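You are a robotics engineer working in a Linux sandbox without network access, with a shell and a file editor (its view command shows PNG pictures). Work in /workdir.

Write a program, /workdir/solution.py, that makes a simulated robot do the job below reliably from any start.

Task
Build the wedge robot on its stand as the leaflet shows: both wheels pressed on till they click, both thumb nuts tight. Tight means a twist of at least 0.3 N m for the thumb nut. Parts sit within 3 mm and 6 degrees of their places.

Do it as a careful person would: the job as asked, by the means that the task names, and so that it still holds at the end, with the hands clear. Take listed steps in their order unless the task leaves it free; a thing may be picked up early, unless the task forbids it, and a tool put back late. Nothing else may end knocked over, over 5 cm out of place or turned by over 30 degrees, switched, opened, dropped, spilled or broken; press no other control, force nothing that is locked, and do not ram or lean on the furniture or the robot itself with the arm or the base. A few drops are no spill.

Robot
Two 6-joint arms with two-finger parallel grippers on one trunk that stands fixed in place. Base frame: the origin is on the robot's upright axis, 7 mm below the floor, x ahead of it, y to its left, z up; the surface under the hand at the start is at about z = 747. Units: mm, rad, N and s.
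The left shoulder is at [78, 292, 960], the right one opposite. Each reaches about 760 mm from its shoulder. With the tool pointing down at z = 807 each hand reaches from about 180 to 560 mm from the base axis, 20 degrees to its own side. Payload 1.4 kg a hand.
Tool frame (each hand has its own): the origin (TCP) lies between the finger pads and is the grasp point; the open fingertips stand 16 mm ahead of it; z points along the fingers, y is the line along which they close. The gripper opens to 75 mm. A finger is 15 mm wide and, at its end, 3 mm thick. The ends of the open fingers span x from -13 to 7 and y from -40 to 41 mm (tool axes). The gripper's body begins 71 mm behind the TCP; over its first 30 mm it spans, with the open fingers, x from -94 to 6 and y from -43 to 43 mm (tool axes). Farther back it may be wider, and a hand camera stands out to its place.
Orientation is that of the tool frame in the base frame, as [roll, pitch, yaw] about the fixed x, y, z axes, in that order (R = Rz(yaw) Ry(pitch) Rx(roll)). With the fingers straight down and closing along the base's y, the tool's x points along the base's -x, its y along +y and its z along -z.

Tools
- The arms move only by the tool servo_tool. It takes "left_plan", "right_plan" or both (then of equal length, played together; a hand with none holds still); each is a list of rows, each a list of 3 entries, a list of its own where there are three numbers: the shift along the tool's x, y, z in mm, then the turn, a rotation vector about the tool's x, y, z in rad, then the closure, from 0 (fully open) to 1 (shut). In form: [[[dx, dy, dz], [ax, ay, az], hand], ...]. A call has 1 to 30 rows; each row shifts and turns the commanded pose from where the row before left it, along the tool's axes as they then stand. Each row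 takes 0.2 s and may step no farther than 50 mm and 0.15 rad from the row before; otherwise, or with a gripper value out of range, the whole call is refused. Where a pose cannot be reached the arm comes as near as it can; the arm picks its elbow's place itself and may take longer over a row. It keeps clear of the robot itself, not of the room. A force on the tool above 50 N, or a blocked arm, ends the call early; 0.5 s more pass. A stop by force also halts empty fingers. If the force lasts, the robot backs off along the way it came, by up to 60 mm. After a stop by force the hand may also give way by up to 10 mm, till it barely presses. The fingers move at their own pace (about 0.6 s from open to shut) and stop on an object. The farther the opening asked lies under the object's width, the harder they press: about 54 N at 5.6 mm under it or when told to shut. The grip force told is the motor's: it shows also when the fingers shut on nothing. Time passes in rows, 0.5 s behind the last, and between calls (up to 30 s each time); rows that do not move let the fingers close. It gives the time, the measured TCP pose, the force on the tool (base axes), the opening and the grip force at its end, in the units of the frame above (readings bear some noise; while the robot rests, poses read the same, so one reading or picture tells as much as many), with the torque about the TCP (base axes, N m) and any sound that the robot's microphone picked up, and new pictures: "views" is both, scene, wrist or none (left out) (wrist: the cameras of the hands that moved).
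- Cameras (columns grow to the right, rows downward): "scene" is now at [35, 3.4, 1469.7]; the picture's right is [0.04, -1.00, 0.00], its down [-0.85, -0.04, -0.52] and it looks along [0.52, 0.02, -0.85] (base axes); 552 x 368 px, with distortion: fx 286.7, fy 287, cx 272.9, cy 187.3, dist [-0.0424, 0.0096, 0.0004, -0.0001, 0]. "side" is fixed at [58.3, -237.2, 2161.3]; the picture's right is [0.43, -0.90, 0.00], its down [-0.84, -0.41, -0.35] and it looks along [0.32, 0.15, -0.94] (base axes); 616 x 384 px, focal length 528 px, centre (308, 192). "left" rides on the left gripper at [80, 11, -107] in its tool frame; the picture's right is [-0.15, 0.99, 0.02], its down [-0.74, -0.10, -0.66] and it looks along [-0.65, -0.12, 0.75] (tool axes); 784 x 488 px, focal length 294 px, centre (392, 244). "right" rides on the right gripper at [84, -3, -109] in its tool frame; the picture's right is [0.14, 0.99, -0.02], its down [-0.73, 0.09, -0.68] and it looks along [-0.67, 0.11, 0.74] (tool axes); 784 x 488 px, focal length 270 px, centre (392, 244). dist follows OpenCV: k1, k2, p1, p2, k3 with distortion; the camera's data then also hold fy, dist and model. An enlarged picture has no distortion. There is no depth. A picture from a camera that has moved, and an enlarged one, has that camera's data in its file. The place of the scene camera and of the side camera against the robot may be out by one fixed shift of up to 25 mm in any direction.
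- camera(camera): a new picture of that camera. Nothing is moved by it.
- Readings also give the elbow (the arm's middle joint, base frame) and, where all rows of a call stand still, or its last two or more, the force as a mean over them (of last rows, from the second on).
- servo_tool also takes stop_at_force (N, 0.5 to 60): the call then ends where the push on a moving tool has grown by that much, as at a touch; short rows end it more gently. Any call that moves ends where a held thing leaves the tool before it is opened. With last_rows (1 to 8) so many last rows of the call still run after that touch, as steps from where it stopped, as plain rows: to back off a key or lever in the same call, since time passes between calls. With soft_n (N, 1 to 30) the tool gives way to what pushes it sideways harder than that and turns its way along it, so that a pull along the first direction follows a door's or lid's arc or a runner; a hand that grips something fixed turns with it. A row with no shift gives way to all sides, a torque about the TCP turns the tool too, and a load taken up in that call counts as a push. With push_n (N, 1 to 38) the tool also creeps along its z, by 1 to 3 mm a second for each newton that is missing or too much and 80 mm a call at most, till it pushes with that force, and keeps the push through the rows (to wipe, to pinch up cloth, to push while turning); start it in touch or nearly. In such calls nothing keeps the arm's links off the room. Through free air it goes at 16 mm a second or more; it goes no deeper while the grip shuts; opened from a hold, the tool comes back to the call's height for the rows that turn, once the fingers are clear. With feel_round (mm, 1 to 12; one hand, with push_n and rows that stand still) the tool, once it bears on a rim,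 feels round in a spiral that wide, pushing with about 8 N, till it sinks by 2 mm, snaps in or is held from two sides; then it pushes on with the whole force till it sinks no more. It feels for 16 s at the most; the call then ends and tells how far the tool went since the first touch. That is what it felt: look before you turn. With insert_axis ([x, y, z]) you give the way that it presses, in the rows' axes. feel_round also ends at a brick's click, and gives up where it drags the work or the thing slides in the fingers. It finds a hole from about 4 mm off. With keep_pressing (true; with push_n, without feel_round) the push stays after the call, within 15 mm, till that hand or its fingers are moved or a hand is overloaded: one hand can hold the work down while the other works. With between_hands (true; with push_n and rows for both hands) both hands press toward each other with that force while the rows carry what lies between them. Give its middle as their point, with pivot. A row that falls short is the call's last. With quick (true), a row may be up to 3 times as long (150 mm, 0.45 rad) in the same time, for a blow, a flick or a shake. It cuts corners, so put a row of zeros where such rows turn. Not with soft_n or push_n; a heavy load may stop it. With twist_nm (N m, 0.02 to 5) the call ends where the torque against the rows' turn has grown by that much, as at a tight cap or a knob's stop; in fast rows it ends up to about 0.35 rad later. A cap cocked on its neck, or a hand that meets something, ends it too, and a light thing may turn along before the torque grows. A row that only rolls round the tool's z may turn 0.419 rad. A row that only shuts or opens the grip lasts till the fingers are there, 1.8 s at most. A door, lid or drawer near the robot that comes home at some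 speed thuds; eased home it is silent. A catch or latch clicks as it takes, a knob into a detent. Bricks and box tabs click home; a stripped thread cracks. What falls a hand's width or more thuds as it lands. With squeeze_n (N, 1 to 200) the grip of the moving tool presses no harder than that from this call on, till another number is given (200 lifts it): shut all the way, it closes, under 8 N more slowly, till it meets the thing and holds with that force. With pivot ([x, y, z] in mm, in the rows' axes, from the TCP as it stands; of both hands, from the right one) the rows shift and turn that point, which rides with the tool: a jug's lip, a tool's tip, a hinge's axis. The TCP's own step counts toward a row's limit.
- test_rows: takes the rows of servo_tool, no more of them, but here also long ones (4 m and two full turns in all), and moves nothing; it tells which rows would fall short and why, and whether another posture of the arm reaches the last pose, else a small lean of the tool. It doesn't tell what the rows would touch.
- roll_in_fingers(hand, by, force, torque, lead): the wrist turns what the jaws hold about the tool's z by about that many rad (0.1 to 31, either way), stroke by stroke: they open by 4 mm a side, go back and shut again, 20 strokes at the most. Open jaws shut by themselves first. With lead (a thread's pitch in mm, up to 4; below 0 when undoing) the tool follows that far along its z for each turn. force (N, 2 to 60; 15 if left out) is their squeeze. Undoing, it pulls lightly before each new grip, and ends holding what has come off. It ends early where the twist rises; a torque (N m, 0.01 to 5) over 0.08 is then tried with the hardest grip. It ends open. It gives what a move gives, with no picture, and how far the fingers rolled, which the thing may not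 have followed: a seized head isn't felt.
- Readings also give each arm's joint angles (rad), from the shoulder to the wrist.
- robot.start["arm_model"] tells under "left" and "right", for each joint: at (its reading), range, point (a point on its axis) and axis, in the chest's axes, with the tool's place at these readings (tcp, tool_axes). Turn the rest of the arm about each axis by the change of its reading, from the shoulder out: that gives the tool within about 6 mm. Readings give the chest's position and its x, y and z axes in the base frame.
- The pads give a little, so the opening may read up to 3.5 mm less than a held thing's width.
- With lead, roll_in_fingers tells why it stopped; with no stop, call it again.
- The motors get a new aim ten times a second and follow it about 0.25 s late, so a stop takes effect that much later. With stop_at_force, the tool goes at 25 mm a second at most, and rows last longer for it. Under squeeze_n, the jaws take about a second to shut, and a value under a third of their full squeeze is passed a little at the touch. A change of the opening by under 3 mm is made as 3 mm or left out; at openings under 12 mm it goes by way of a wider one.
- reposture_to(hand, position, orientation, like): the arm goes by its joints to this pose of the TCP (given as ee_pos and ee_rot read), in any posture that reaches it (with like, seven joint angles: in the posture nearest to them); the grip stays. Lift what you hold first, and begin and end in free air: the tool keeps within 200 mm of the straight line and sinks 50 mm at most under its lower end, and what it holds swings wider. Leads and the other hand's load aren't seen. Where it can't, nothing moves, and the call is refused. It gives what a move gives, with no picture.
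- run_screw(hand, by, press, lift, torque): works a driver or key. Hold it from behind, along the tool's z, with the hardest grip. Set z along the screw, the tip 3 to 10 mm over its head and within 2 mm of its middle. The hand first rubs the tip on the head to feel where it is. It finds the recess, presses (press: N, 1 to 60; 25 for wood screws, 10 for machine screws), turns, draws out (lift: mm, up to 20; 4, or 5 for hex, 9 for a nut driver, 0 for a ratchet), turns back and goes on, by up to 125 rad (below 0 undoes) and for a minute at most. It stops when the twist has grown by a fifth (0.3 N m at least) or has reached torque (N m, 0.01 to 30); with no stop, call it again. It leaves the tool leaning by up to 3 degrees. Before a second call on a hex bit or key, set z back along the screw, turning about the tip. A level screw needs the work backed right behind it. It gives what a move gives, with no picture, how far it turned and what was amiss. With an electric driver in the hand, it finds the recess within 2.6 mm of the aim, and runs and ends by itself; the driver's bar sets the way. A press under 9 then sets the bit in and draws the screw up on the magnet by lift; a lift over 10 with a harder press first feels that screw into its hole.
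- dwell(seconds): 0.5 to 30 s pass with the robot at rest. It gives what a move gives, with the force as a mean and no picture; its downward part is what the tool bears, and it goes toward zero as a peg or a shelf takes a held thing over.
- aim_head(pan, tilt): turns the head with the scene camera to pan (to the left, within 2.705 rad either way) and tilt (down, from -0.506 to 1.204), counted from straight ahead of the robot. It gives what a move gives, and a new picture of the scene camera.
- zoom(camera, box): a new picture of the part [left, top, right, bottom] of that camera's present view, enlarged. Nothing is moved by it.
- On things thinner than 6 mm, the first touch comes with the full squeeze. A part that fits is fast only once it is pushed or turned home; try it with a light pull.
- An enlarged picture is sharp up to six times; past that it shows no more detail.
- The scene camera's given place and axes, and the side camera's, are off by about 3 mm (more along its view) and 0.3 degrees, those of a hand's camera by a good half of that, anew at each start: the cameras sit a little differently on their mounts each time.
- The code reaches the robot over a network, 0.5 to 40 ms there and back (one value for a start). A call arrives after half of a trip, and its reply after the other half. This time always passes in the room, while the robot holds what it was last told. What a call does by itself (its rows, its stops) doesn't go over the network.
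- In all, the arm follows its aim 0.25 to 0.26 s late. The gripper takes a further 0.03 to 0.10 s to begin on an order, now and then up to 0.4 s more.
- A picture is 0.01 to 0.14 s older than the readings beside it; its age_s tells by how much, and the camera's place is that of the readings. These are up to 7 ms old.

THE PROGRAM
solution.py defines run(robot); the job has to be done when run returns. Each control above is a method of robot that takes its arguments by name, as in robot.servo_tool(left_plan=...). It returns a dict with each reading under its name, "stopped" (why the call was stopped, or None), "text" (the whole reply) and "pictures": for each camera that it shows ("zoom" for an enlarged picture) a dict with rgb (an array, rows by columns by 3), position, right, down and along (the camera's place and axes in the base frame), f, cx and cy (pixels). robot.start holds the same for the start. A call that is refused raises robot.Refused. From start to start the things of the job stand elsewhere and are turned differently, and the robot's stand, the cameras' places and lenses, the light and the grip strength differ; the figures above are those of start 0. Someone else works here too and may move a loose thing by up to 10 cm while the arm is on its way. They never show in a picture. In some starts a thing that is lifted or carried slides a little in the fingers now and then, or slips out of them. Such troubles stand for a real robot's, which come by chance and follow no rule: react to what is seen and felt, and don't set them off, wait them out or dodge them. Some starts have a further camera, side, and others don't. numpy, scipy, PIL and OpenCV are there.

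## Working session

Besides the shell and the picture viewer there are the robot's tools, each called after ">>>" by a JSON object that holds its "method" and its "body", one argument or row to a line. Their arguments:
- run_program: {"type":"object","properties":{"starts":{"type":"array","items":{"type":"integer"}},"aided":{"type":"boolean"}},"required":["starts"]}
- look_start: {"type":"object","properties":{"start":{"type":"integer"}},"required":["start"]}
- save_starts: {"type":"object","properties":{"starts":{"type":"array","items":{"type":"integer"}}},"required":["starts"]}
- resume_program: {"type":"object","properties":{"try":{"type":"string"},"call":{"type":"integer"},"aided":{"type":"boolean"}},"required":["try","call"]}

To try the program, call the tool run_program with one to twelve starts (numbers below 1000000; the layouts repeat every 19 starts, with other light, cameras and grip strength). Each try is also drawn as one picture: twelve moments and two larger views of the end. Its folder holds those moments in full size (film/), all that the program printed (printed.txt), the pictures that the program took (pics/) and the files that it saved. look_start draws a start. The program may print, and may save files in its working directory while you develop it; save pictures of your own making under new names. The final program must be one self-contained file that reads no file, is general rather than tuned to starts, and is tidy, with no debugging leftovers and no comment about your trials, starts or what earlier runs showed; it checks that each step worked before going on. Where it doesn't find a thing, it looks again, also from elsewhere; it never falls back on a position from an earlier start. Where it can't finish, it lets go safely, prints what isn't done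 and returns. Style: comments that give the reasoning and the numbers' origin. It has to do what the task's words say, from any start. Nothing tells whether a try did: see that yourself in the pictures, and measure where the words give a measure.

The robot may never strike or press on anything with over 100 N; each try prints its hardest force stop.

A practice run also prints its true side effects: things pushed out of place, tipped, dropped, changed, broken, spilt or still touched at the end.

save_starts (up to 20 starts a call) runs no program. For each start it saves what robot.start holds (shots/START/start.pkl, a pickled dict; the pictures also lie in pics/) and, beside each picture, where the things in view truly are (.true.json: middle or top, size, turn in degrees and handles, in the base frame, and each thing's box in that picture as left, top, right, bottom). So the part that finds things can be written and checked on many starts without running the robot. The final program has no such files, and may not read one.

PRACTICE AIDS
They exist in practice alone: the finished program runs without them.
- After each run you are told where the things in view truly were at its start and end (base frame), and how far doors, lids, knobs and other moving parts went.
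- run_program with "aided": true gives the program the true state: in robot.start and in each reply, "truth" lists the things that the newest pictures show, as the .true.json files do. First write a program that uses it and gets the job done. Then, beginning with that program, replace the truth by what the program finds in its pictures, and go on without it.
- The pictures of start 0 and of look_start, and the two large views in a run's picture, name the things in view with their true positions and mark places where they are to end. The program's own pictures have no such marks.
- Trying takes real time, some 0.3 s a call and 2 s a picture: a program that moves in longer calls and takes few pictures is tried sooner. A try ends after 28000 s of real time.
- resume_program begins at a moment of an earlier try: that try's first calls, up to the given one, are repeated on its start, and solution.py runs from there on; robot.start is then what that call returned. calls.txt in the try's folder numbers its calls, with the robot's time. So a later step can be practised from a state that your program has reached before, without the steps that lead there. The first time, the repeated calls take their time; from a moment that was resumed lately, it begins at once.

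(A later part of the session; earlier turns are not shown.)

```bash
cd /workdir && cat src/d_view.py src/e_arm.py
```

```text
# ---------------------------------------------------- pictures and fitting

class View:
    """A picture without distortion, and the pose T of its camera."""

    def __init__(self, picture, T=None):
        self.rgb = np.ascontiguousarray(picture['rgb'])
        self.height, self.width = self.rgb.shape[:2]
        self.f = picture['f']
        # The given centre counts from a pixel's corner, arrays from its middle.
        self.centre = np.array([picture['cx'], picture['cy']]) - .5
        self.T = camera_pose(picture) if T is None else T
        self.covered = np.zeros(self.rgb.shape[:2], np.uint8)
        self.blurs = {}

    def blurred(self, sigma):
        if sigma not in self.blurs:
            self.blurs[sigma] = cv2.GaussianBlur(self.rgb.astype(np.float32), (0, 0), sigma)
        return self.blurs[sigma]

    def pixels(self, local):
        return self.centre + self.f * local[..., :2] / np.maximum(local[..., 2:], 5)

    def project(self, points):
        return self.pixels(apply(inv(self.T), points))

    def ray(self, pixel):
        flat = (np.asarray(pixel, float) - self.centre) / self.f
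        return unit(np.concatenate([flat, np.ones(flat.shape[:-1] + (1,))], -1) @ self.T[:3, :3].T)

    def on_level(self, pixel, z):
        ray = self.ray(pixel)
        return self.T[:3, 3] + ray * (z - self.T[2, 3]) / np.minimum(ray[..., 2:], -1e-3)

    def pixels_per_mm(self, point):
        return self.f / max(apply(inv(self.T), point)[2], 20)

    def shows(self, pixels, margin=3):
        u, v = np.round(pixels).astype(int).T
        inside = (u >= margin) & (v >= margin) & (u < self.width - margin) & (v < self.height - margin)
        return inside & (self.covered[v.clip(0, self.height - 1), u.clip(0, self.width - 1)] == 0)

    def cover(self, corners, margin=0):
        """Blank out a convex body, with a margin in pixels."""
        hull = cv2.convexHull(np.round(self.project(corners)).clip(-2e4, 2e4).astype(np.int32))
        cv2.fillConvexPoly(self.covered, hull, 1)
        if margin >= 1:
            cv2.polylines(self.covered, [hull], True, 1, int(2 * margin))


def camera_pose(picture):
    axes = np.array([picture['right'], picture['down'], picture['along']], float).T
    return pose(Rotation.from_matrix(axes).as_matrix(), picture['position'])


class Edges:
    """Where a part's edges would lie in a view, with the part at pose T."""

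    def __init__(self, view, shape, T, others=()):
        self.view = view
        eye = view.T[:3, 3]
        at, along, out, tone, weight, index = shape.seen_from(apply(inv(T), eye))
        to_camera = inv(view.T) @ T
        local = apply(to_camera, at)
        keep = view.shows(view.pixels(local)) & (local[:, 2] > 20)
        for other, place in others:
            back = inv(place)
            keep[keep] = ~other.hides(apply(back @ T, at[keep]), apply(back, eye))
        self.share = weight[keep].sum() / max(weight.sum(), 1e-9)
        self.at, self.tone, self.index, local = at[keep], tone[keep], index[keep], local[keep]
        R = to_camera[:3, :3]
        self.pixel = view.pixels(local)
        self.zoom = view.f / local[:, 2]
        run = (view.pixels(local + .01 * along[keep] @ R.T) - self.pixel) * 100
        self.run = unit(run)
        normal = self.run[:, ::-1] * (1, -1)
        outward = rowdot(view.pixels(local + .01 * out[keep] @ R.T) - self.pixel, normal)
        self.normal = normal * np.where(outward < 0, -1, 1)[:, None]
        # An edge that points at the eye crowds its points together; they then count less.
        self.spacing = norm(run, axis=1) * shape.step
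        self.weight = weight[keep] * np.minimum(1, norm(run, axis=1) / self.zoom) * shape.step
        pull = np.c_[self.normal, -rowdot(self.normal, local[:, :2]) / local[:, 2]] * self.zoom[:, None] @ R
        self.slope = np.c_[pull, np.cross(self.at, pull)]

    def search(self, span, keep=4):
        """The strongest steps of colour within span pixels across each point: offsets and strengths."""
        stride = 1. if span < 14 else 2.
        image = self.view.blurred(.8 * stride)
        count = int(np.ceil(span / stride)) + 2
        offsets = np.arange(-count, count + 1) * stride
        grid = self.pixel[:, None] + offsets[None, :, None] * self.normal[:, None]
        aside = (self.run * np.clip(self.spacing / 5, .5, 2)[:, None])[:, None]
        profile = np.mean([cv2.remap(image, (grid + k * aside).astype(np.float32), None, cv2.INTER_LINEAR,
                                     borderMode=cv2.BORDER_REPLICATE) for k in (-2, -1, 0, 1, 2)], axis=0)
        fall = profile[:, :-2] - profile[:, 2:]
        size = norm(fall, axis=2)
        toned = rowdot(fall, self.tone[:, None])
        strength = np.where(self.tone.any(1)[:, None], np.minimum(size, 2.5 * toned), size)
        before, mid, after = strength[:, :-2], strength[:, 1:-1], strength[:, 2:]
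        contrast = mid / (profile[:, 2:-2].max(2) + 30)
        # 4 % is what grain and wood figure reach; from 20 % on an edge is beyond doubt.
        score = np.where((mid >= before) & (mid > after), np.clip((contrast - .04) / .16, 0, 1.5), 0)
        place = offsets[2:-2] + stride * .5 * (after - before) / np.maximum(2 * mid - before - after, 1e-6)
        best = np.argsort(-score, axis=1)[:, :keep]
        score = np.take_along_axis(score, best, 1)
        mid = np.take_along_axis(mid, best, 1) * (score > 0)
        place = np.where(score > 0, np.take_along_axis(place, best, 1), 1e3)
        # Sharpening puts a faint echo some three pixels beside each strong edge.
        beside = np.abs(place[:, :, None] - place[:, None]) < 5 * stride
        echo = (beside & (mid[:, :, None] < .3 * mid[:, None])).any(2)
        return np.where(echo, 1e3, place), np.sqrt(np.minimum(score, 1)) * ~echo


class Fit:
    """A fitted pose, the share of its edges that were found, and how much edge (mm) was in view."""

    def __init__(self, T, support=0., length=0., information=None):
        self.T, self.support, self.length, self.information = T, support, length, information


def best_of(fits):
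    return max(fits, key=lambda found: found.support)


def belief(mm, rad, frame=np.eye(4)):
    """Information on a small move of a part, from spreads along the axes of a frame given in the part's."""
    R, p = frame[:3, :3], frame[:3, 3]
    change = np.zeros((6, 6))
    change[:3, :3] = change[3:, 3:] = R.T
    change[:3, 3:] = R.T @ np.cross(p, np.eye(3))
    spread = np.r_[np.broadcast_to(mm, 3), np.broadcast_to(rad, 3)]
    return change.T @ np.diag(spread ** -2.) @ change


def fit(views, shape, T, prior, span=3., others=(), expected=None):
    """Move a part from T till its edges lie on the views'. They are sought within span mm."""
    expected = T if expected is None else expected
    information, support, length = prior, 0., 0.
    while True:
        last = span < .45
        slopes, places, strengths, weights, widths, errors = [], [], [], [], [], []
        for view in views:
            edges = Edges(view, shape, T, others)
            if len(edges.at) < 3:
                continue
            place, strength = edges.search(np.clip(span * np.median(edges.zoom), 3, 45))
            slopes.append(edges.slope)
            places.append(place)
            strengths.append(strength)
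            weights.append(edges.weight)
            widths.append(np.maximum(span * edges.zoom * .5, .9))
            # An edge is good to 0.3 pixel and 0.08 mm of model, and errs alike over some 8 mm.
            errors.append(np.hypot(.3, .08 * edges.zoom))
        if not slopes:
            return Fit(T, 0., 0., prior)
        slope, place, strength, weight, width, error = (
            np.concatenate(x) for x in (slopes, places, strengths, weights, widths, errors))
        off = -as_six(inv(T) @ expected)
        move, rows = np.zeros(6), np.arange(len(place))
        for narrowing in (1.5, 1.2, 1, .85, .7, .7):
            miss = place - (slope @ move)[:, None]
            trust = strength / (1 + (miss / (width[:, None] * narrowing)) ** 2) ** 2
            pick = trust.argmax(1)
            w = trust[rows, pick] * weight / 8 / error ** 2
            information = prior + slope.T @ (slope * w[:, None])
            move = np.linalg.solve(information, slope.T @ (w * place[rows, pick]) - prior @ off)
        T = T @ as_pose(move)
        if last:
            hit = np.abs(place - (slope @ move)[:, None]) < 3 * error[:, None]
            length = weight.sum()
            support = (weight * (hit * np.minimum(1, 2 * strength)).max(1)).sum() / length
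            return Fit(T, support, length / len(views), information)
        span *= .55


class Matcher:
    """Slides a part's edges over a coarse copy of a view, to come within fit's span."""

    def __init__(self, view, point, grain):
        self.view = view
        self.cell = max(1., grain * view.pixels_per_mm(point))
        size = (int(view.width / self.cell), int(view.height / self.cell))
        self.factor = np.array(size) / (view.width, view.height)
        small = cv2.GaussianBlur(cv2.resize(view.rgb, size, interpolation=cv2.INTER_AREA).astype(np.float32),
                                 (0, 0), .6)
        level = small.max(2, keepdims=True) + 30
        self.du, self.dv = (cv2.Sobel(small, cv2.CV_32F, a, 1 - a) / (4 * level) for a in (1, 0))
        self.blank = cv2.resize(view.covered, size, interpolation=cv2.INTER_NEAREST) > 0
        self.maps = {}

    def response(self, tone, sector):
        key = (tone, sector if any(tone) else sector % 8)
        if key not in self.maps:
            c, s = np.cos(sector * np.pi / 8), np.sin(sector * np.pi / 8)
            across, along = -(c * self.du + s * self.dv), c * self.dv - s * self.du
            if any(tone):
                strength = across @ np.array(tone) - np.abs(along @ np.array(tone))
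            else:
                strength = norm(across, axis=2) - 1.5 * norm(along, axis=2)
            strength = np.maximum(strength, 0).astype(np.float32)
            strength = strength / (strength + .12)
            strength[self.blank] = .15
            self.maps[key] = np.pad(cv2.GaussianBlur(strength, (0, 0), .7), 1, constant_values=.15)
        return self.maps[key]

    def slide(self, shape, T, span, others=(), level=False):
        """The best score within span mm across the view, and the pose for it (at T's height if level)."""
        view = self.view
        edges = Edges(view, shape, T, others)
        if len(edges.at) < 8:
            return 0., T
        middle = apply(T, shape.middle)
        count = int(np.ceil(span * view.pixels_per_mm(middle) / self.cell))
        steps = np.arange(-count, count + 1)
        some = slice(None, None, 1 + len(edges.at) // 350)
        cells = np.round((edges.pixel[some] + .5) * self.factor + .5).astype(int)
        sectors = np.round(heading(edges.normal[some].T) * 8 / np.pi).astype(int) % 16
        weight = edges.weight[some]
        kinds, kind = np.unique(np.c_[edges.tone[some], sectors], axis=0, return_inverse=True)
        total = np.zeros((len(steps), len(steps)))
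        for k, row in enumerate(kinds):
            response = self.response(tuple(row[:3]), int(row[3]))
            these = kind.ravel() == k
            u = (cells[these, 0, None] + steps).clip(0, response.shape[1] - 1)
            v = (cells[these, 1, None] + steps).clip(0, response.shape[0] - 1)
            total += np.tensordot(weight[these], response[v[:, :, None], u[:, None, :]], 1)
        v, u = np.unravel_index(total.argmax(), total.shape)
        pixel = view.project(middle) + steps[[u, v]] / self.factor
        eye = view.T[:3, 3]
        if level:
            moved = shift(*(view.on_level(pixel, middle[2]) - middle)) @ T
        else:
            moved = shift(*eye) @ pose(between(middle - eye, view.ray(pixel))) @ shift(*-eye) @ T
        return total.max() / weight.sum(), moved


def seek(view, shape, guesses, prior, span, others=(), level=False, grain=1.2, tries=3):
    """Fit the most promising of several rough poses, each first slid by up to span mm."""
    matcher = Matcher(view, apply(guesses[0], shape.middle), grain)
    slid = sorted((matcher.slide(shape, T, span, others, level) for T in guesses), key=lambda s: -s[0])
    found = best_of(fit([view], shape, T, prior, 2.5 * grain, others) for _, T in slid[:tries])
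    # A fit to a repeating pattern can be one repeat out.
    return best_of([found] + [fit([view], shape, found.T @ step, prior, 2.5, others) for step in shape.repeats])


# ------------------------------------------------------------- the robot

TOOL_DOWN = np.diag([-1., 1, -1])
OPENING = 75.
HARDEST = 200
# N mm per rad, from the force that is read against the joints' lag when the tool leans on something.
STIFFNESS = np.array([80, 80, 80, 10, 10, 10]) * 1e3
# Some three times the angle within which friction holds each joint.
SHIVER = np.array([8, 25, -25, 15, 15, 15]) * 1e-3
PALM = corners_of((-94, 6), (-48, 48), (-101, -66))


class Trouble(Exception):
    """A step did not work; the caller may try it afresh."""


class Arm:
    """One arm. Poses given to it and by it are true ones; only `read` and `aim` are in the motors' terms."""

    def __init__(self, rig, side):
        self.rig, self.side = rig, side
        self.sign = 1 if side == 'left' else -1
        model = rig.state['arm_model'][side]
        real = [0, 1, 3, 4, 5, 6]
        point, axis, at, span = (np.array(model[k])[real] for k in ('point', 'axis', 'at', 'range'))
        point = point + rig.state['chest position']
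        tool = pose(Rotation.from_matrix(np.array(model['tool_axes']).T).as_matrix(),
                    np.add(model['tcp'], rig.state['chest position']))
        # The last two axes cross in the arm's plane, which gives the joints in closed form.
        wrist = point[5] + axis[5] * (axis[5] @ (point[4] - point[5]))
        self.foot = np.r_[point[0, :2], point[1, 2]]
        self.links = norm([point[1] - self.foot, point[2] - point[1], point[3] - point[2], wrist - point[3]], axis=1)
        self.wrist = apply(inv(tool), wrist)
        q = self.angles(tool)
        sense = np.sign(rowdot(axis, self.joints(q)[1]))
        self.limits = np.sort(q[:, None] + sense[:, None] * (span - at[:, None]), axis=1)
        self.errors = np.zeros(9)
        self.mount = inv(self.read) @ camera_pose(rig.state['pictures'][side])
        self.aim = self.read
        self.closure = 0.
        self.held, self.hold, self.source = None, None, None

    def angles(self, T):
        """Swing, shoulder, elbow, wrist pitch, wrist tilt and roll for a tool pose (elbow 0: out of reach)."""
        _, upper, fore, neck = self.links
        wrist = apply(T, self.wrist) - self.foot
        swing = heading(wrist)
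        R = rz(-swing) @ T[:3, :3]
        pitch = np.arctan2(R[0, 2], R[2, 2]) % (2 * np.pi)
        R = rotv([0, -pitch, 0]) @ R
        out = norm(wrist[:2]) - self.links[0] - neck * np.sin(pitch)
        up = wrist[2] - neck * np.cos(pitch)
        elbow = np.arccos(np.clip((out ** 2 + up ** 2 - upper ** 2 - fore ** 2) / (2 * upper * fore), -1, 1))
        shoulder = np.arctan2(out, up) - np.arctan2(fore * np.sin(elbow), upper + fore * np.cos(elbow))
        return np.array([swing, shoulder, elbow, pitch - shoulder - elbow,
                         np.arctan2(-R[1, 2], R[2, 2]), np.arctan2(-R[0, 1], R[0, 0])])

    def joints(self, q):
        """The joints' places and axes, and the tool's pose."""
        steps = (np.zeros(3), self.links[0] * EX, *(length * EZ for length in self.links[1:]), np.zeros(3))
        R, p, places, axes = np.eye(3), self.foot, [], []
        for angle, step, axis in zip(q, steps, (EZ, EY, EY, EY, EX, EZ)):
            p = p + R @ step
            places.append(p)
            axes.append(R @ axis)
            R = R @ rotv(angle * axis)
        return np.array(places), np.array(axes), pose(R, p - R @ self.wrist)

    def tool_at(self, q):
        return self.joints(q)[2]

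    def joint_error(self, q, errors=None):
        """True less read angles: a fixed offset each, and sag in step with the lever of the hand's weight."""
        errors = self.errors if errors is None else errors
        places, axes, tool = self.joints(q)
        lever = rowdot(np.cross(apply(tool, (-30, 0, -110)) - places, -EZ), axes) / 300
        return errors[:6] + lever * errors[[8, 6, 7, 8, 8, 8]]

    def true_from(self, read, errors=None):
        q = self.angles(read)
        return self.tool_at(q + self.joint_error(q, errors)) @ inv(self.tool_at(q)) @ read

    def motor_angles(self, T):
        q = self.angles(T)
        return q - self.joint_error(q - self.joint_error(q))

    def room(self, T):
        """How far (rad) the nearest joint is from its end at this pose; below 0 it can't be reached."""
        q = self.angles(T)
        both = np.array([q, q - self.errors[:6]])
        # A nearly straight elbow can't be steered, so 0.3 rad counts as its end.
        return min((both - self.limits[:, 0]).min(), (self.limits[:, 1] - both).min(), both[:, 2].min() - .3) - .03

    @property
    def read(self):
        state = self.rig.state
        return pose(Rotation.from_euler('xyz', state[self.side + '_ee_rot']).as_matrix(), state[self.side + '_ee_pos'])

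    @property
    def tool(self):
        return self.true_from(self.read)

    @property
    def width(self):
        return self.rig.state[self.side + '_gripper_width']

    @property
    def force(self):
        state = self.rig.state
        return np.array(state.get(self.side + '_mean force', state[self.side + '_force']))

    @property
    def torque(self):
        return np.array(self.rig.state[self.side + '_torque'])

    def rows(self, aims):
        rows = []
        for aim in aims:
            step = as_six(inv(self.aim) @ aim)
            rows.append([step[:3].tolist(), step[3:].tolist(), float(self.closure)])
            self.aim = aim
        return rows

    def split(self, aims):
        """The same way in steps that one row may take."""
        steps, last = [], self.aim
        for aim in aims:
            move = as_six(inv(last) @ aim)
            count = int(max(norm(move[:3]) / 45, norm(move[3:]) / .14)) + 1
            steps += [last @ as_pose(move * (i + 1) / count) for i in range(count)]
            last = aim
        return steps

    def send(self, aims, **options):
        aims = self.split(aims)
        for i in range(0, len(aims), 30):
            reply = self.rig.call('servo_tool', **{self.side + '_plan': self.rows(aims[i:i + 30])}, **options)
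            if reply['stopped'] or 'out of reach' in reply['text']:
                self.aim = self.read
            if reply['stopped'] and 'twist_nm' in options and 'torque' in reply['stopped']:
                break
            if reply['stopped']:
                raise Trouble(f"the {self.side} arm was stopped: {reply['stopped']}")
        return reply

    def follow(self, poses, **options):
        return self.send([self.aim_for(T) for T in poses], **options)

    def glide(self, *poses, step=6):
        """Straight lines through these poses, slowly enough for the soft joints to keep to them."""
        corners = (self.true_from(self.aim),) + poses
        self.follow([T for a, b in zip(corners, poses) for T in straight(a, b, step)] + [poses[-1]])

    def settle(self, T):
        """Joint friction leaves the tool up to 3 mm off; a fading shiver brings that under 1 mm."""
        q = self.motor_angles(T)
        way = [self.aim_for(pose_) for pose_ in straight(self.true_from(self.aim), T, 4)]
        self.send(way + [self.within_reach(q + SHIVER * (-1) ** i * max(0, 1 - i / 14)) for i in range(17)])
        # What is left in free air is the load's sag and the drift of the reckoned aim.
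        if norm((self.read - self.aim)[:3, 3]) < 5:
            self.aim = self.read

    def nudge(self, T):
        """Make up for what the readings show to be missing to this pose."""
        for _ in range(3):
            miss = as_six(inv(self.tool) @ T)
            if not 1.2 < norm(miss[:3]) < 9:
                break
            self.send([self.aim @ as_pose(.8 * miss)] * 2)

    def fingers(self, opening, **options):
        self.closure = 1 - min(opening, OPENING) / OPENING
        self.send([self.aim] * 2, **options)

    def ease(self):
        """Unwind the joints, so that they don't flick anything as the fingers open."""
        self.send(straight(self.aim, self.read, 12) + [self.read] * 2)

    def withdraw(self, opening):
        self.ease()
        self.fingers(opening)
        self.glide(shift(0, 0, 30) @ self.tool)

    def pressing(self, aim, force, point, torque=(0, 0, 0)):
        """The aim that winds the soft joints up to this force (through a point in the tool's frame) and torque."""
        q = self.angles(aim)
        places, axes, tool = self.joints(q + self.joint_error(q))
        load = rowdot(np.cross(apply(tool, point) - places, force) + torque, axes)
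        return self.within_reach(q + load / STIFFNESS)

    def within_reach(self, q):
        return self.tool_at(q.clip(self.limits[:, 0] + .015, self.limits[:, 1] - .015))

    def aim_for(self, T):
        return self.within_reach(self.motor_angles(T))

    def swing_to(self, goal, **options):
        a, b = self.angles(self.aim), self.motor_angles(goal)
        count = int(np.abs(b - a).max() / .1) + 1
        return self.send([self.tool_at(a + (b - a) * min(1, (i + 1) / count)) for i in range(count + 1)], **options)

    def look(self, point=None, radius=60):
        view = self.rig.picture(self.side, self.tool @ self.mount, point, radius)
        view.T = self.tool @ self.mount
        for corners in finger_shape(round(self.width)).hulls + [PALM]:
            view.cover(apply(self.tool, corners), 1.2 * view.pixels_per_mm(self.tool[:3, 3]))
        return view

    def seat_camera(self):
        """The fingers in the picture tell how the camera sits on this hand."""
        view = self.look(apply(self.tool, (-8, 0, -8)), 42)
        view.T = self.mount
        view.covered[:] = 0
        shape, prior = finger_shape(self.width), belief(1.7, .003, self.mount)
        rough = seek(view, shape, [np.eye(4)], prior, 6, grain=.6)
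        found = fit([view], shape, rough.T, prior, 1., expected=np.eye(4))
        if found.support > .7:
            self.mount = inv(found.T) @ self.mount
        return found.support > .7


class Rig:
    """The robot: its latest readings, its arms and its cameras."""

    def __init__(self, robot):
        self.robot, self.state = robot, robot.start
        self.lenses = dict(robot.start['pictures'])
        self.scene_fix = np.eye(4)
        self.clicks = 0
        self.arms = [Arm(self, side) for side in ('left', 'right')]

    def call(self, name, **arguments):
        try:
            reply = getattr(self.robot, name)(**arguments)
        except self.robot.Refused as refusal:
            raise Trouble(f'{name} was refused: {refusal}') from None
        self.clicks += any(sound in reply['text'].partition('heard:')[2] for sound in ('click', 'snap'))
        if 'left_ee_pos' in reply:
            self.state = reply
        return reply

    def picture(self, camera, T, point, radius):
        """A view of the camera at pose T, enlarged round a point if one is given."""
        whole = View(self.lenses[camera], T)
        size = np.array([whole.width, whole.height])
        centre, half = size / 2, size / 2
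        if point is not None:
            flat = (whole.project(point) - whole.centre) / whole.f
            bend = 1 + self.lenses[camera].get('dist', [0])[0] * min(flat @ flat, 2)
            centre = whole.centre + whole.f * flat * bend
            half = radius * whole.pixels_per_mm(point) * np.sqrt(1 + flat ** 2)
            # Past six times an enlarged picture shows nothing more.
            half = size * np.clip((half / size).max(), 1 / 13, .5)
            centre = centre.clip(half, size - half)
        box = [int(round(x)) for x in np.r_[centre - half, centre + half]]
        return View(self.call('zoom', camera=camera, box=box)['pictures']['zoom'], T)

    def aim_head(self, pan, tilt):
        self.lenses['scene'] = self.call('aim_head', pan=float(pan), tilt=float(tilt))['pictures']['scene']

    def look(self, point=None, radius=60):
        return self.picture('scene', self.scene_fix @ camera_pose(self.lenses['scene']), point, radius)
```

```bash
cd /workdir && cat src/f_cal.py src/g_kit.py src/h_bench.py
```

```text
# ------------------------------------------------------------ calibration

# The task gives the table as about 747 high, give or take a centimetre or so;
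# board and stand add 28. It only aims the first looks.
ROUGH_CHASSIS_Z = 770.


def hsv_of(view):
    hsv = cv2.cvtColor(view.blurred(.8) / 255, cv2.COLOR_RGB2HSV)
    return hsv[..., 0], hsv[..., 1], hsv[..., 2]


def shaken(view, shape, found, prior, others=()):
    """A fit can lock on the wrong side of a thin rail: try again from 3 mm to each side."""
    for _ in range(3):
        tries = [fit([view], shape, found.T @ shift(*(3 * d * axis)), prior, 2.5, others)
                 for axis in np.eye(3) for d in (1, -1)]
        best = best_of(tries)
        if best.support < found.support + .02:
            break
        found = best
    return found


def park_pose(arm):
    swing = arm.sign * 62 * DEG
    return pose(rz(swing) @ TOOL_DOWN, np.r_[(arm.foot + rz(swing) @ (215 * EX))[:2], 1000])


def find_chassis(rig):
    """The chassis as the head camera sees it, good to some centimetres."""
    shape = chassis_shape(.96)
    whole = rig.look()
    hue, saturation, _ = hsv_of(whole)
    # It is the most deeply orange thing of its size on the table.
    orange = cv2.blur(saturation ** 2 * ((hue < 30) | (hue > 355)), (25, 25))
    places = whole.on_level(np.dstack(np.meshgrid(np.arange(whole.width), np.arange(whole.height))),
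                            ROUGH_CHASSIS_Z + 15)
    orange[(np.abs(places[..., 0] - 450) > 250) | (np.abs(places[..., 1]) > 420)] = 0
    for _ in range(4):
        v, u = np.unravel_index(orange.argmax(), orange.shape)
        cv2.circle(orange, (int(u), int(v)), 30, 0, -1)
        view = rig.look(places[v, u], 125)
        guesses = [pose(rz(yaw * DEG), places[v, u] - 15 * EZ + view.ray(view.project(places[v, u])) * nearer)
                   for yaw in range(-150, -29, 3) for nearer in (-30, 0, 30)]
        prior = belief(40, (.005, .005, .1))
        found = shaken(view, shape, seek(view, shape, guesses, prior, 45, grain=1.6), prior)
        if found.support > .55:
            return found.T
    raise Trouble('the chassis was not found')


class Calibration:
    """The joints' errors, the hand cameras' seats, the kit's size and the chassis's place, from looks at it."""

    # Spreads: joint offsets and sag (rad), then what the fingers leave open of a camera's seat (mm, rad).
    ARM = np.r_[[.02] * 3, [.07] * 3, [.015] * 3, [.3] * 3, [.003] * 3]

    def __init__(self, rig, rough):
        self.rig, self.rough = rig, rough
        self.shape = chassis_shape(1.)
        self.spread = np.r_[.03, 25, 25, 25, .01, self.ARM, self.ARM]
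        self.values = np.zeros(len(self.spread))
        self.looks, self.mounts = [], {}

    def unpack(self, values):
        values = values * self.spread
        place = pose(rz(heading(self.rough[:3, 0]) + values[4]), self.rough[:3, 3] + values[1:4])
        return .96 + values[0], place, dict(zip(self.rig.arms, values[5:].reshape(2, -1)))

    def expected(self, values, arm, read):
        """The full-size chassis that would look the same to the hand's camera, in that camera's frame."""
        scale, place, arms = self.unpack(values)
        T = inv(arm.true_from(read, arms[arm][:9]) @ as_pose(arms[arm][9:]) @ self.mounts[arm]) @ place
        return pose(T[:3, :3], T[:3, 3] / scale)

    def misses(self, values):
        return np.array([as_six(inv(self.expected(values, arm, read)) @ found.T)
                         for arm, read, _, found in self.looks])

    def solve(self):
        trust = np.array([[min(1, found.support / .7) ** 4] for *_, found in self.looks])
        # This model of the arm is good to some 0.7 mm and 0.003 rad.
        error = np.r_[[.7] * 3, [.003] * 3]
        for _ in range(3):
            self.values = least_squares(lambda x: np.r_[(self.misses(x) / error * trust).ravel(), x],
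                                        self.values, max_nfev=4).x
            trust = np.minimum(trust, 3 / np.abs(self.misses(self.values) / error).max(1, keepdims=True))
        self.scale, self.place, arms = self.unpack(self.values)
        for arm, mount in self.mounts.items():
            arm.errors, arm.mount = arms[arm][:9], as_pose(arms[arm][9:]) @ mount

    def measure(self, arm, read, view, doubt):
        T = self.expected(self.values, arm, read)
        middle = apply(T, self.shape.middle)
        rolls = np.arange(-doubt, doubt + 1) * 2.5 * DEG
        guesses = [shift(*(middle * (1 + farther))) @ turn(*(unit(middle) * roll)) @ shift(*-middle) @ T
                   for roll in rolls for farther in np.arange(-min(doubt, 3), min(doubt, 3) + 1) * .04]
        prior = belief(20, .1)
        return shaken(view, self.shape, seek(view, self.shape, guesses, prior, 6 + 12 * doubt, grain=1.5), prior)

    def look(self, arm):
        count = sum(look[0] is arm for look in self.looks)
        doubt = (6, 4, 3, 2, 1)[min(count, 4)]
        view = arm.look(self.unpack(self.values)[1][:3, 3] + 15 * EZ, 90 + 8 * doubt)
        view.T = np.eye(4)
        self.looks.append((arm, arm.read, view, self.measure(arm, arm.read, view, doubt)))
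        self.solve()

    def viewpoints(self, arm):
        """Poses that turn every joint a good way: share of the way out, height, yaw, lean out and lean aside."""
        for share, height, yaw, out, aside in ((.75, 170, 0, 15, 0), (.85, 150, -50, 20, 15), (1, 110, -95, 15, 0),
                                               (1, 90, -30, 35, -15), (1, 90, 95, 25, 0), (.9, 110, 50, 5, -15),
                                               (.55, 130, 0, 0, 20)):
            for more in range(0, 50, 5):
                place = self.unpack(self.values)[1][:3, 3]
                way = (place - arm.foot) * (1, 1, 0)
                lean = rotv(rz(heading(way)) @ (aside * DEG, -(out + more) * DEG, 0))
                R = lean @ rz(heading(way) + yaw * DEG) @ TOOL_DOWN
                T = pose(R, place - (1 - share) * way + height * EZ)
                if arm.room(T) > .05:
                    yield T
                    break

    def run(self):
        for arm in self.rig.arms:
            for T in self.viewpoints(arm):
                arm.swing_to(T)
                if arm not in self.mounts and arm.seat_camera():
                    self.mounts[arm] = arm.mount
                if arm in self.mounts:
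                    self.look(arm)
            arm.swing_to(park_pose(arm))
        self.looks = [(arm, read, view, best_of([found, self.measure(arm, read, view, 0)]))
                      for arm, read, view, found in self.looks]
        self.solve()
        view = self.rig.look(self.rough[:3, 3] + 15 * EZ, 105)
        eye = view.T[:3, 3]
        seen = fit([view], chassis_shape(self.scale),
                   pose(self.rough[:3, :3], eye + (self.rough[:3, 3] - eye) * self.scale / .96), belief(20, .01))
        self.rig.scene_fix = self.place @ inv(seen.T)



# --------------------------------------------------------------- the kit

class Grip:
    """The tool's pose in a part's frame, the width between the pads, and how much less it is liked."""

    def __init__(self, T, width, cost):
        self.T, self.width, self.cost = T, width, cost


def grips_from_above(spot, width, yaws, cost=0., leans=range(-30, 51, 5), rest=np.eye(4)):
    """Grips whose fingertips reach down to a spot; a lean above 0 lowers the camera's side."""
    grips = []
    for yaw, lean in product(yaws, leans):
        R = rz(yaw * DEG) @ TOOL_DOWN @ rotv([0, -lean * DEG, 0])
        # The pads' middle lies 10 mm ahead of the TCP, the tips' corners 16.3 mm, and 7 mm to each side.
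        low = min((R @ (x, 0, 16.3))[2] for x in (-7, 7))
        T = inv(rest) @ pose(R, apply(rest, spot) - (*(10 * R[:2, 2]), low))
        grips.append(Grip(T, width, cost + (lean / 20) ** 2))
    return grips


class Kind:
    """A sort of part.

    cue: the colour that gives it away; turns: the turns that leave it the same;
    rests: the ways it can lie, the usual one first; seats: its poses on the chassis;
    out: the direction in which it leaves a seat; entry: how far out it first touches;
    force: the push (N) that seats it.
    """

    def __init__(self, name, shape, cue, turns, rests, grips, seats, entry, force, out=EZ):
        self.name, self.shape, self.cue, self.turns = name, shape, cue, turns
        self.grips, self.seats, self.entry, self.force, self.out = grips, seats, entry, force, out
        self.rests = [np.eye(4)] + rests
        # A wheel rests 1.5 mm before its click, a nut up to 6 mm before its thread's end.
        self.short = {'wheel': 4, 'nut': 7.5}.get(name, 1.8)

    def lying(self, point, yaw, rest):
        """The pose in which it rests on a level, with its middle over a point of that level."""
        T = turn(0, 0, yaw) @ rest @ shift(*-self.shape.middle)
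        return shift(*point) @ shift(0, 0, -apply(T, self.shape.corners)[:, 2].min()) @ T

    def sits(self, seen, short=1.8):
        """Whether a part at this pose against its seat is well within the task's 3 mm and 6 degrees.

        short: how far it may yet have to go in.
        """
        offset = apply(seen, self.shape.middle) - self.shape.middle
        depth = offset @ self.out
        angle = min(norm(as_six(seen @ t)[3:]) for t in self.turns)
        if self.name in ('wheel', 'nut'):
            angle = angle_between(seen[:3, :3] @ self.out, self.out)
        return -3 < depth < short and norm(offset - depth * self.out) < 2.7 and angle < 5 * DEG

    def yaws(self, rest, step):
        """Yaws so many degrees apart, as far as they differ."""
        alike = sum((rest @ t @ inv(rest))[2, 2] > .99 for t in self.turns)
        return np.arange(0, 360 / alike, step) * DEG


def kit(scale):
    """The leaflet's parts in the leaflet's order. Chassis frame: x to the right, y to the motors, z up."""
    def grips(spot, width, *more, **options):
        return grips_from_above(scale * np.array(spot), scale * width, *more, **options)

    def seat(x, y, z, yaw=0):
        return pose(rz(yaw * DEG), scale * np.array([x, y, z]))

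    def turns(count, axis=EZ):
        return [turn(*(axis * 2 * np.pi * k / count)) for k in range(count)]

    def box(name, cue, long, wide, high, looks, at):
        middle = (0, 0, high / 2)
        both = [grip for options in ({}, overturned) for grip in grips(middle, 2 * wide, [0, 180], **options)
                + grips(middle, 2 * long, [90, 270], long / 50, **options)]
        return Kind(name, labelled_box(scale, long, wide, high, *looks), cue, turns(2), [on_side, on_end, on_top],
                    both, [at], 7 * scale, 12)

    on_side, on_end, on_top = turn(np.pi / 2, 0, 0), turn(0, np.pi / 2, 0), turn(np.pi, 0, 0)
    overturned = dict(rest=on_top, leans=(40, 45, 50))
    return [
        Kind('motor', motor_shape(scale), 'odd', turns(4, EX), [inv(on_end)],
             grips((-12, 0, -1.5), 22, [180]) + grips((-12, 0, -2), 22, [0], 1),
             [seat(-66.5, 34, 15, 180), seat(66.5, 34, 15)], 8 * scale, 10),
        Kind('wheel', wheel_shape(scale), 'dark', turns(24, EX), [on_end, inv(on_end)],
             grips((0, 0, -9), 48, [0, 180]), [seat(-80.5, 34, 15, 180), seat(80.5, 34, 15)], 12 * scale, 2.5, EX),
        box('receiver', 'green', 14, 12, 19, (1.8, (12.57, 7.34), GREEN), seat(40, -16, 4)),
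        box('battery', 'blue', 28, 15, 21, (2.3, (24.9, 9.2), BLUE), seat(-22, -16, 4)),
        Kind('ramp', ramp_shape(scale), 'red', turns(1), [turn(-40 * DEG, 0, 0)],
             grips((0, -41, -12.5), 13.5, [90], leans=range(0, 46, 5))
             + grips((0, -41, -12.5), 13.5, [270], .5, leans=range(-30, 16, 5))
             + grips((0, -20.6, -10.5), 62.2, [0, 180], 1), [seat(0, -63, 28)], 27 * scale, 2.5),
        Kind('plate', plate_shape(scale), 'red', turns(2), [],
             grips((0, 0, 7), 13.3, [0, 180]) + grips((0, 0, 7), 63.4, [90, 270], 4), [seat(0, 0, 28)], 15 * scale, 4),
        Kind('nut', nut_shape(scale), 'blue', turns(6), [on_top, on_side, on_end],
             grips((0, 0, 4), 27, [0]) + grips((0, 0, 11), 27, [0], **overturned),
             [seat(0, -63, 32), seat(0, 63, 32)], 11 * scale, 2),
    ]


class Part:
    def __init__(self, kind, T):
        self.kind, self.shape, self.T = kind, kind.shape, T
        self.seat = None
        # A wheel's outline is the same from both sides.
        self.faced = kind.name != 'wheel'

    @property
    def middle(self):
        return apply(self.T, self.shape.middle)

# ------------------------------------------------- the bench and the ways

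# Half the board's length and width.
BOARD = np.array([390, 165])


def block(xs, ys, zs):
    s = Shape()
    s.solid(corners_of(xs, ys, zs), 0)
    return s.finish()


@lru_cache(None)
def hand_points(opening):
    """Points on the fingers' edges, the palm, the wrist and the camera, in the tool's frame."""
    cuts = np.array([(16.3, -7.2, 0, 3.5), (-10.9, -31, 1.2, 8.2), (-31, -49, 2, 17), (-55, -92, 3, 27)])
    points = []
    for z in np.r_[16.3:-20:-4, -22:-56:-5.5]:
        rear, inner, outer = (np.interp(-z, -cuts[:, 0], cuts[:, k]) for k in (1, 2, 3))
        across = [d * (opening / 2 + y) for d in (1, -1) for y in (inner, outer)]
        points.append(corners_of((rear, (rear + 6.6) / 2, 6.6), across, [z]))
    points.append(corners_of((-94, -44, 6), (-48, 0, 48), (-71, -101)))
    points += [corners_of([-44 + 38 * np.cos(a)], [38 * np.sin(a)], range(-110, -211, -10))
               for a in np.arange(8) * np.pi / 4]
    points.append(corners_of((66, 110), (-30, 0, 30), (-150, -135, -120, -105)))
    return np.vstack(points)


class Bench:
    """What is known to stand where, and the ways that keep clear of it."""

    def __init__(self, rig, scale, place):
        self.rig, self.scale, self.place = rig, scale, place
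        self.kinds = kit(scale)
        self.chassis = self.assembly = chassis_shape(scale)
        self.home = place
        self.parts = []
        # The board is 780 x 330 x 9 and carries the chassis 20 above it, 10 behind its middle.
        self.board = place @ shift(0, -10 * scale, -20 * scale)
        self.board_z = self.board[2, 3]
        self.table_z = self.board_z - 9 * scale
        self.fixtures = [(block(*scale * np.array([(-390, 390), (-165, 165), (-60, 0)])), self.board),
                         (block(*scale * np.array([(-78, 78), (-46, -9), (-60, 8)])), place)]
        # The plate that carries the arms, with 8 mm to spare.
        self.shelf = block((-200, 168), (-408, 408), (0, 901))

    def things(self, *but):
        """Shapes and poses of the chassis and of all parts that are not in a hand."""
        but += tuple(arm.held for arm in self.rig.arms)
        return [(self.chassis, self.place)] + [(p.shape, p.T) for p in self.parts if p not in but]

    def loose(self, *but):
        return self.things(*but, *(part for part in self.parts if part.seat is not None))[1:]

    def mounted(self, part, seat):
        """From now on the part counts to the chassis, and helps to find it in pictures."""
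        part.seat = seat
        if part.kind.name != 'nut':
            part.T = self.place @ seat
        whole = Shape(self.chassis.step)
        whole.include(self.assembly, np.eye(4))
        # The ramp's nose droops till the plate lies on it, so its edges don't count.
        whole.include(part.shape, inv(self.place) @ part.T, part.kind.name != 'ramp')
        self.assembly = whole.finish()

    def move_chassis(self, T):
        for part in self.parts:
            if part.seat is not None:
                part.T = T @ inv(self.place) @ part.T
        self.place = T

    def ground_at(self, point):
        """The height of what a part there lies on and, at the board's edge, the axis that it may tip about."""
        local = apply(inv(self.board), point)[:2]
        beyond = np.abs(local) - self.scale * BOARD
        outward = self.board[:3, beyond.argmax()] * np.sign(local[beyond.argmax()])
        brink = np.cross(EZ, outward) if abs(beyond.max()) < 25 else None
        return (self.board_z if beyond.max() < 0 else self.table_z), brink

    def clearance(self, points, *but):
        """The least distance of these points to the chassis and the parts, and to what lies under them."""
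        least = 30.
        for shape, T in self.things(*but):
            near = points[norm(points - apply(T, shape.middle), axis=1) < shape.reach + least]
            if len(near):
                least = min(least, shape.gap(apply(inv(T), near)).min())
        return min(least, self.shelf.gap(points).min()), self.over_ground(points)

    def over_ground(self, points):
        gaps = [shape.gap(apply(inv(T), points)).min() for shape, T in self.fixtures]
        return min(*gaps, points[:, 2].min() - self.table_z)

    def behind(self, points):
        """How far these points reach into the space behind the board, where the leaflet leans."""
        local = apply(inv(self.board), points)
        return max(0, (local[:, 1] - 165 * self.scale - .3 * local[:, 2]).max())

    def outline(self, arm):
        points = hand_points(round(arm.width))
        if arm.held:
            points = np.vstack([points, apply(arm.hold, arm.held.shape.corners)])
        return points

    def raised(self, arm, T):
        """The pose over T at which the hand and its load pass over everything on the bench."""
        points = self.outline(arm)
        # The plate's handle is the highest thing, 49 mm over the chassis's foot; the arm may trail by 15.
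        T = shift(0, 0, max(0, self.place[2, 3] + 65 - apply(T, points)[:, 2].min())) @ T
        for _ in range(40):
            outward = unit((T[:3, 3] - arm.foot) * (1, 1, 0))
            if self.shelf.gap(apply(T, points)).min() < 6:
                T = shift(0, 0, 5) @ T
            elif arm.angles(T)[2] < .3:
                T = shift(*(-3 * outward)) @ T
            else:
                break
        return T

    def travel(self, arm, goal, **options):
        """Up, across by the joints, and down to the goal."""
        here = arm.true_from(arm.aim)
        a, b = self.raised(arm, here), self.raised(arm, goal)
        qa, qb = arm.angles(a), arm.angles(b)
        count = int(max(np.abs(qb - qa).max() / .12, norm(b[:3, 3] - a[:3, 3]) / 35)) + 1
        across = []
        for share in np.arange(1, count + 1) / count:
            T = arm.tool_at(qa + share * (qb - qa))
            T[2, 3] = a[2, 3] + share * (b[2, 3] - a[2, 3])
            across.append(self.raised(arm, T))
        return arm.follow(straight(here, a, 20) + [a] + across + [b] + straight(b, goal, 15) + [goal], **options)

    @staticmethod
    def parked(arm):
        return norm(arm.tool[:3, 3] - park_pose(arm)[:3, 3]) < 50

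    def park(self, *but):
        for arm in self.rig.arms:
            if arm not in but and not self.parked(arm):
                self.travel(arm, park_pose(arm))

    def crowding(self, T, opening, *but):
        """How tight it is round the hand at this pose; None where it doesn't fit."""
        points = apply(T, hand_points(round(opening)))
        things, ground = self.clearance(points, *but)
        if things < .5 or ground < 1.5:
            return None
        return 6 / (things + 1) + self.behind(points) / 10

    def vantage(self, point, worth=lambda arm, eye: 0):
        """A free arm and a pose of its tool from which its camera has a close view of this point."""
        options = []
        for arm, yaw, lean, height in product(self.rig.arms, range(0, 360, 20), (-15, 0, 15, 30), (45, 75)):
            R = rz(yaw * DEG) @ TOOL_DOWN
            T = pose(R @ rotv([0, -lean * DEG, 0]), point + 25 * R[:, 0] + height * EZ)
            points = apply(T, hand_points(OPENING))
            if not arm.held and arm.room(T) > .06 and min(self.clearance(points)) > 12:
                merit = worth(arm, (T @ arm.mount)[:3, 3]) - .02 / arm.room(T) - self.behind(points) / 100
                options.append((merit - height / 1000, arm, T))
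        if not options:
            raise Trouble('no hand gets a view of it')
        return max(options, key=lambda option: option[0])[1:]
```

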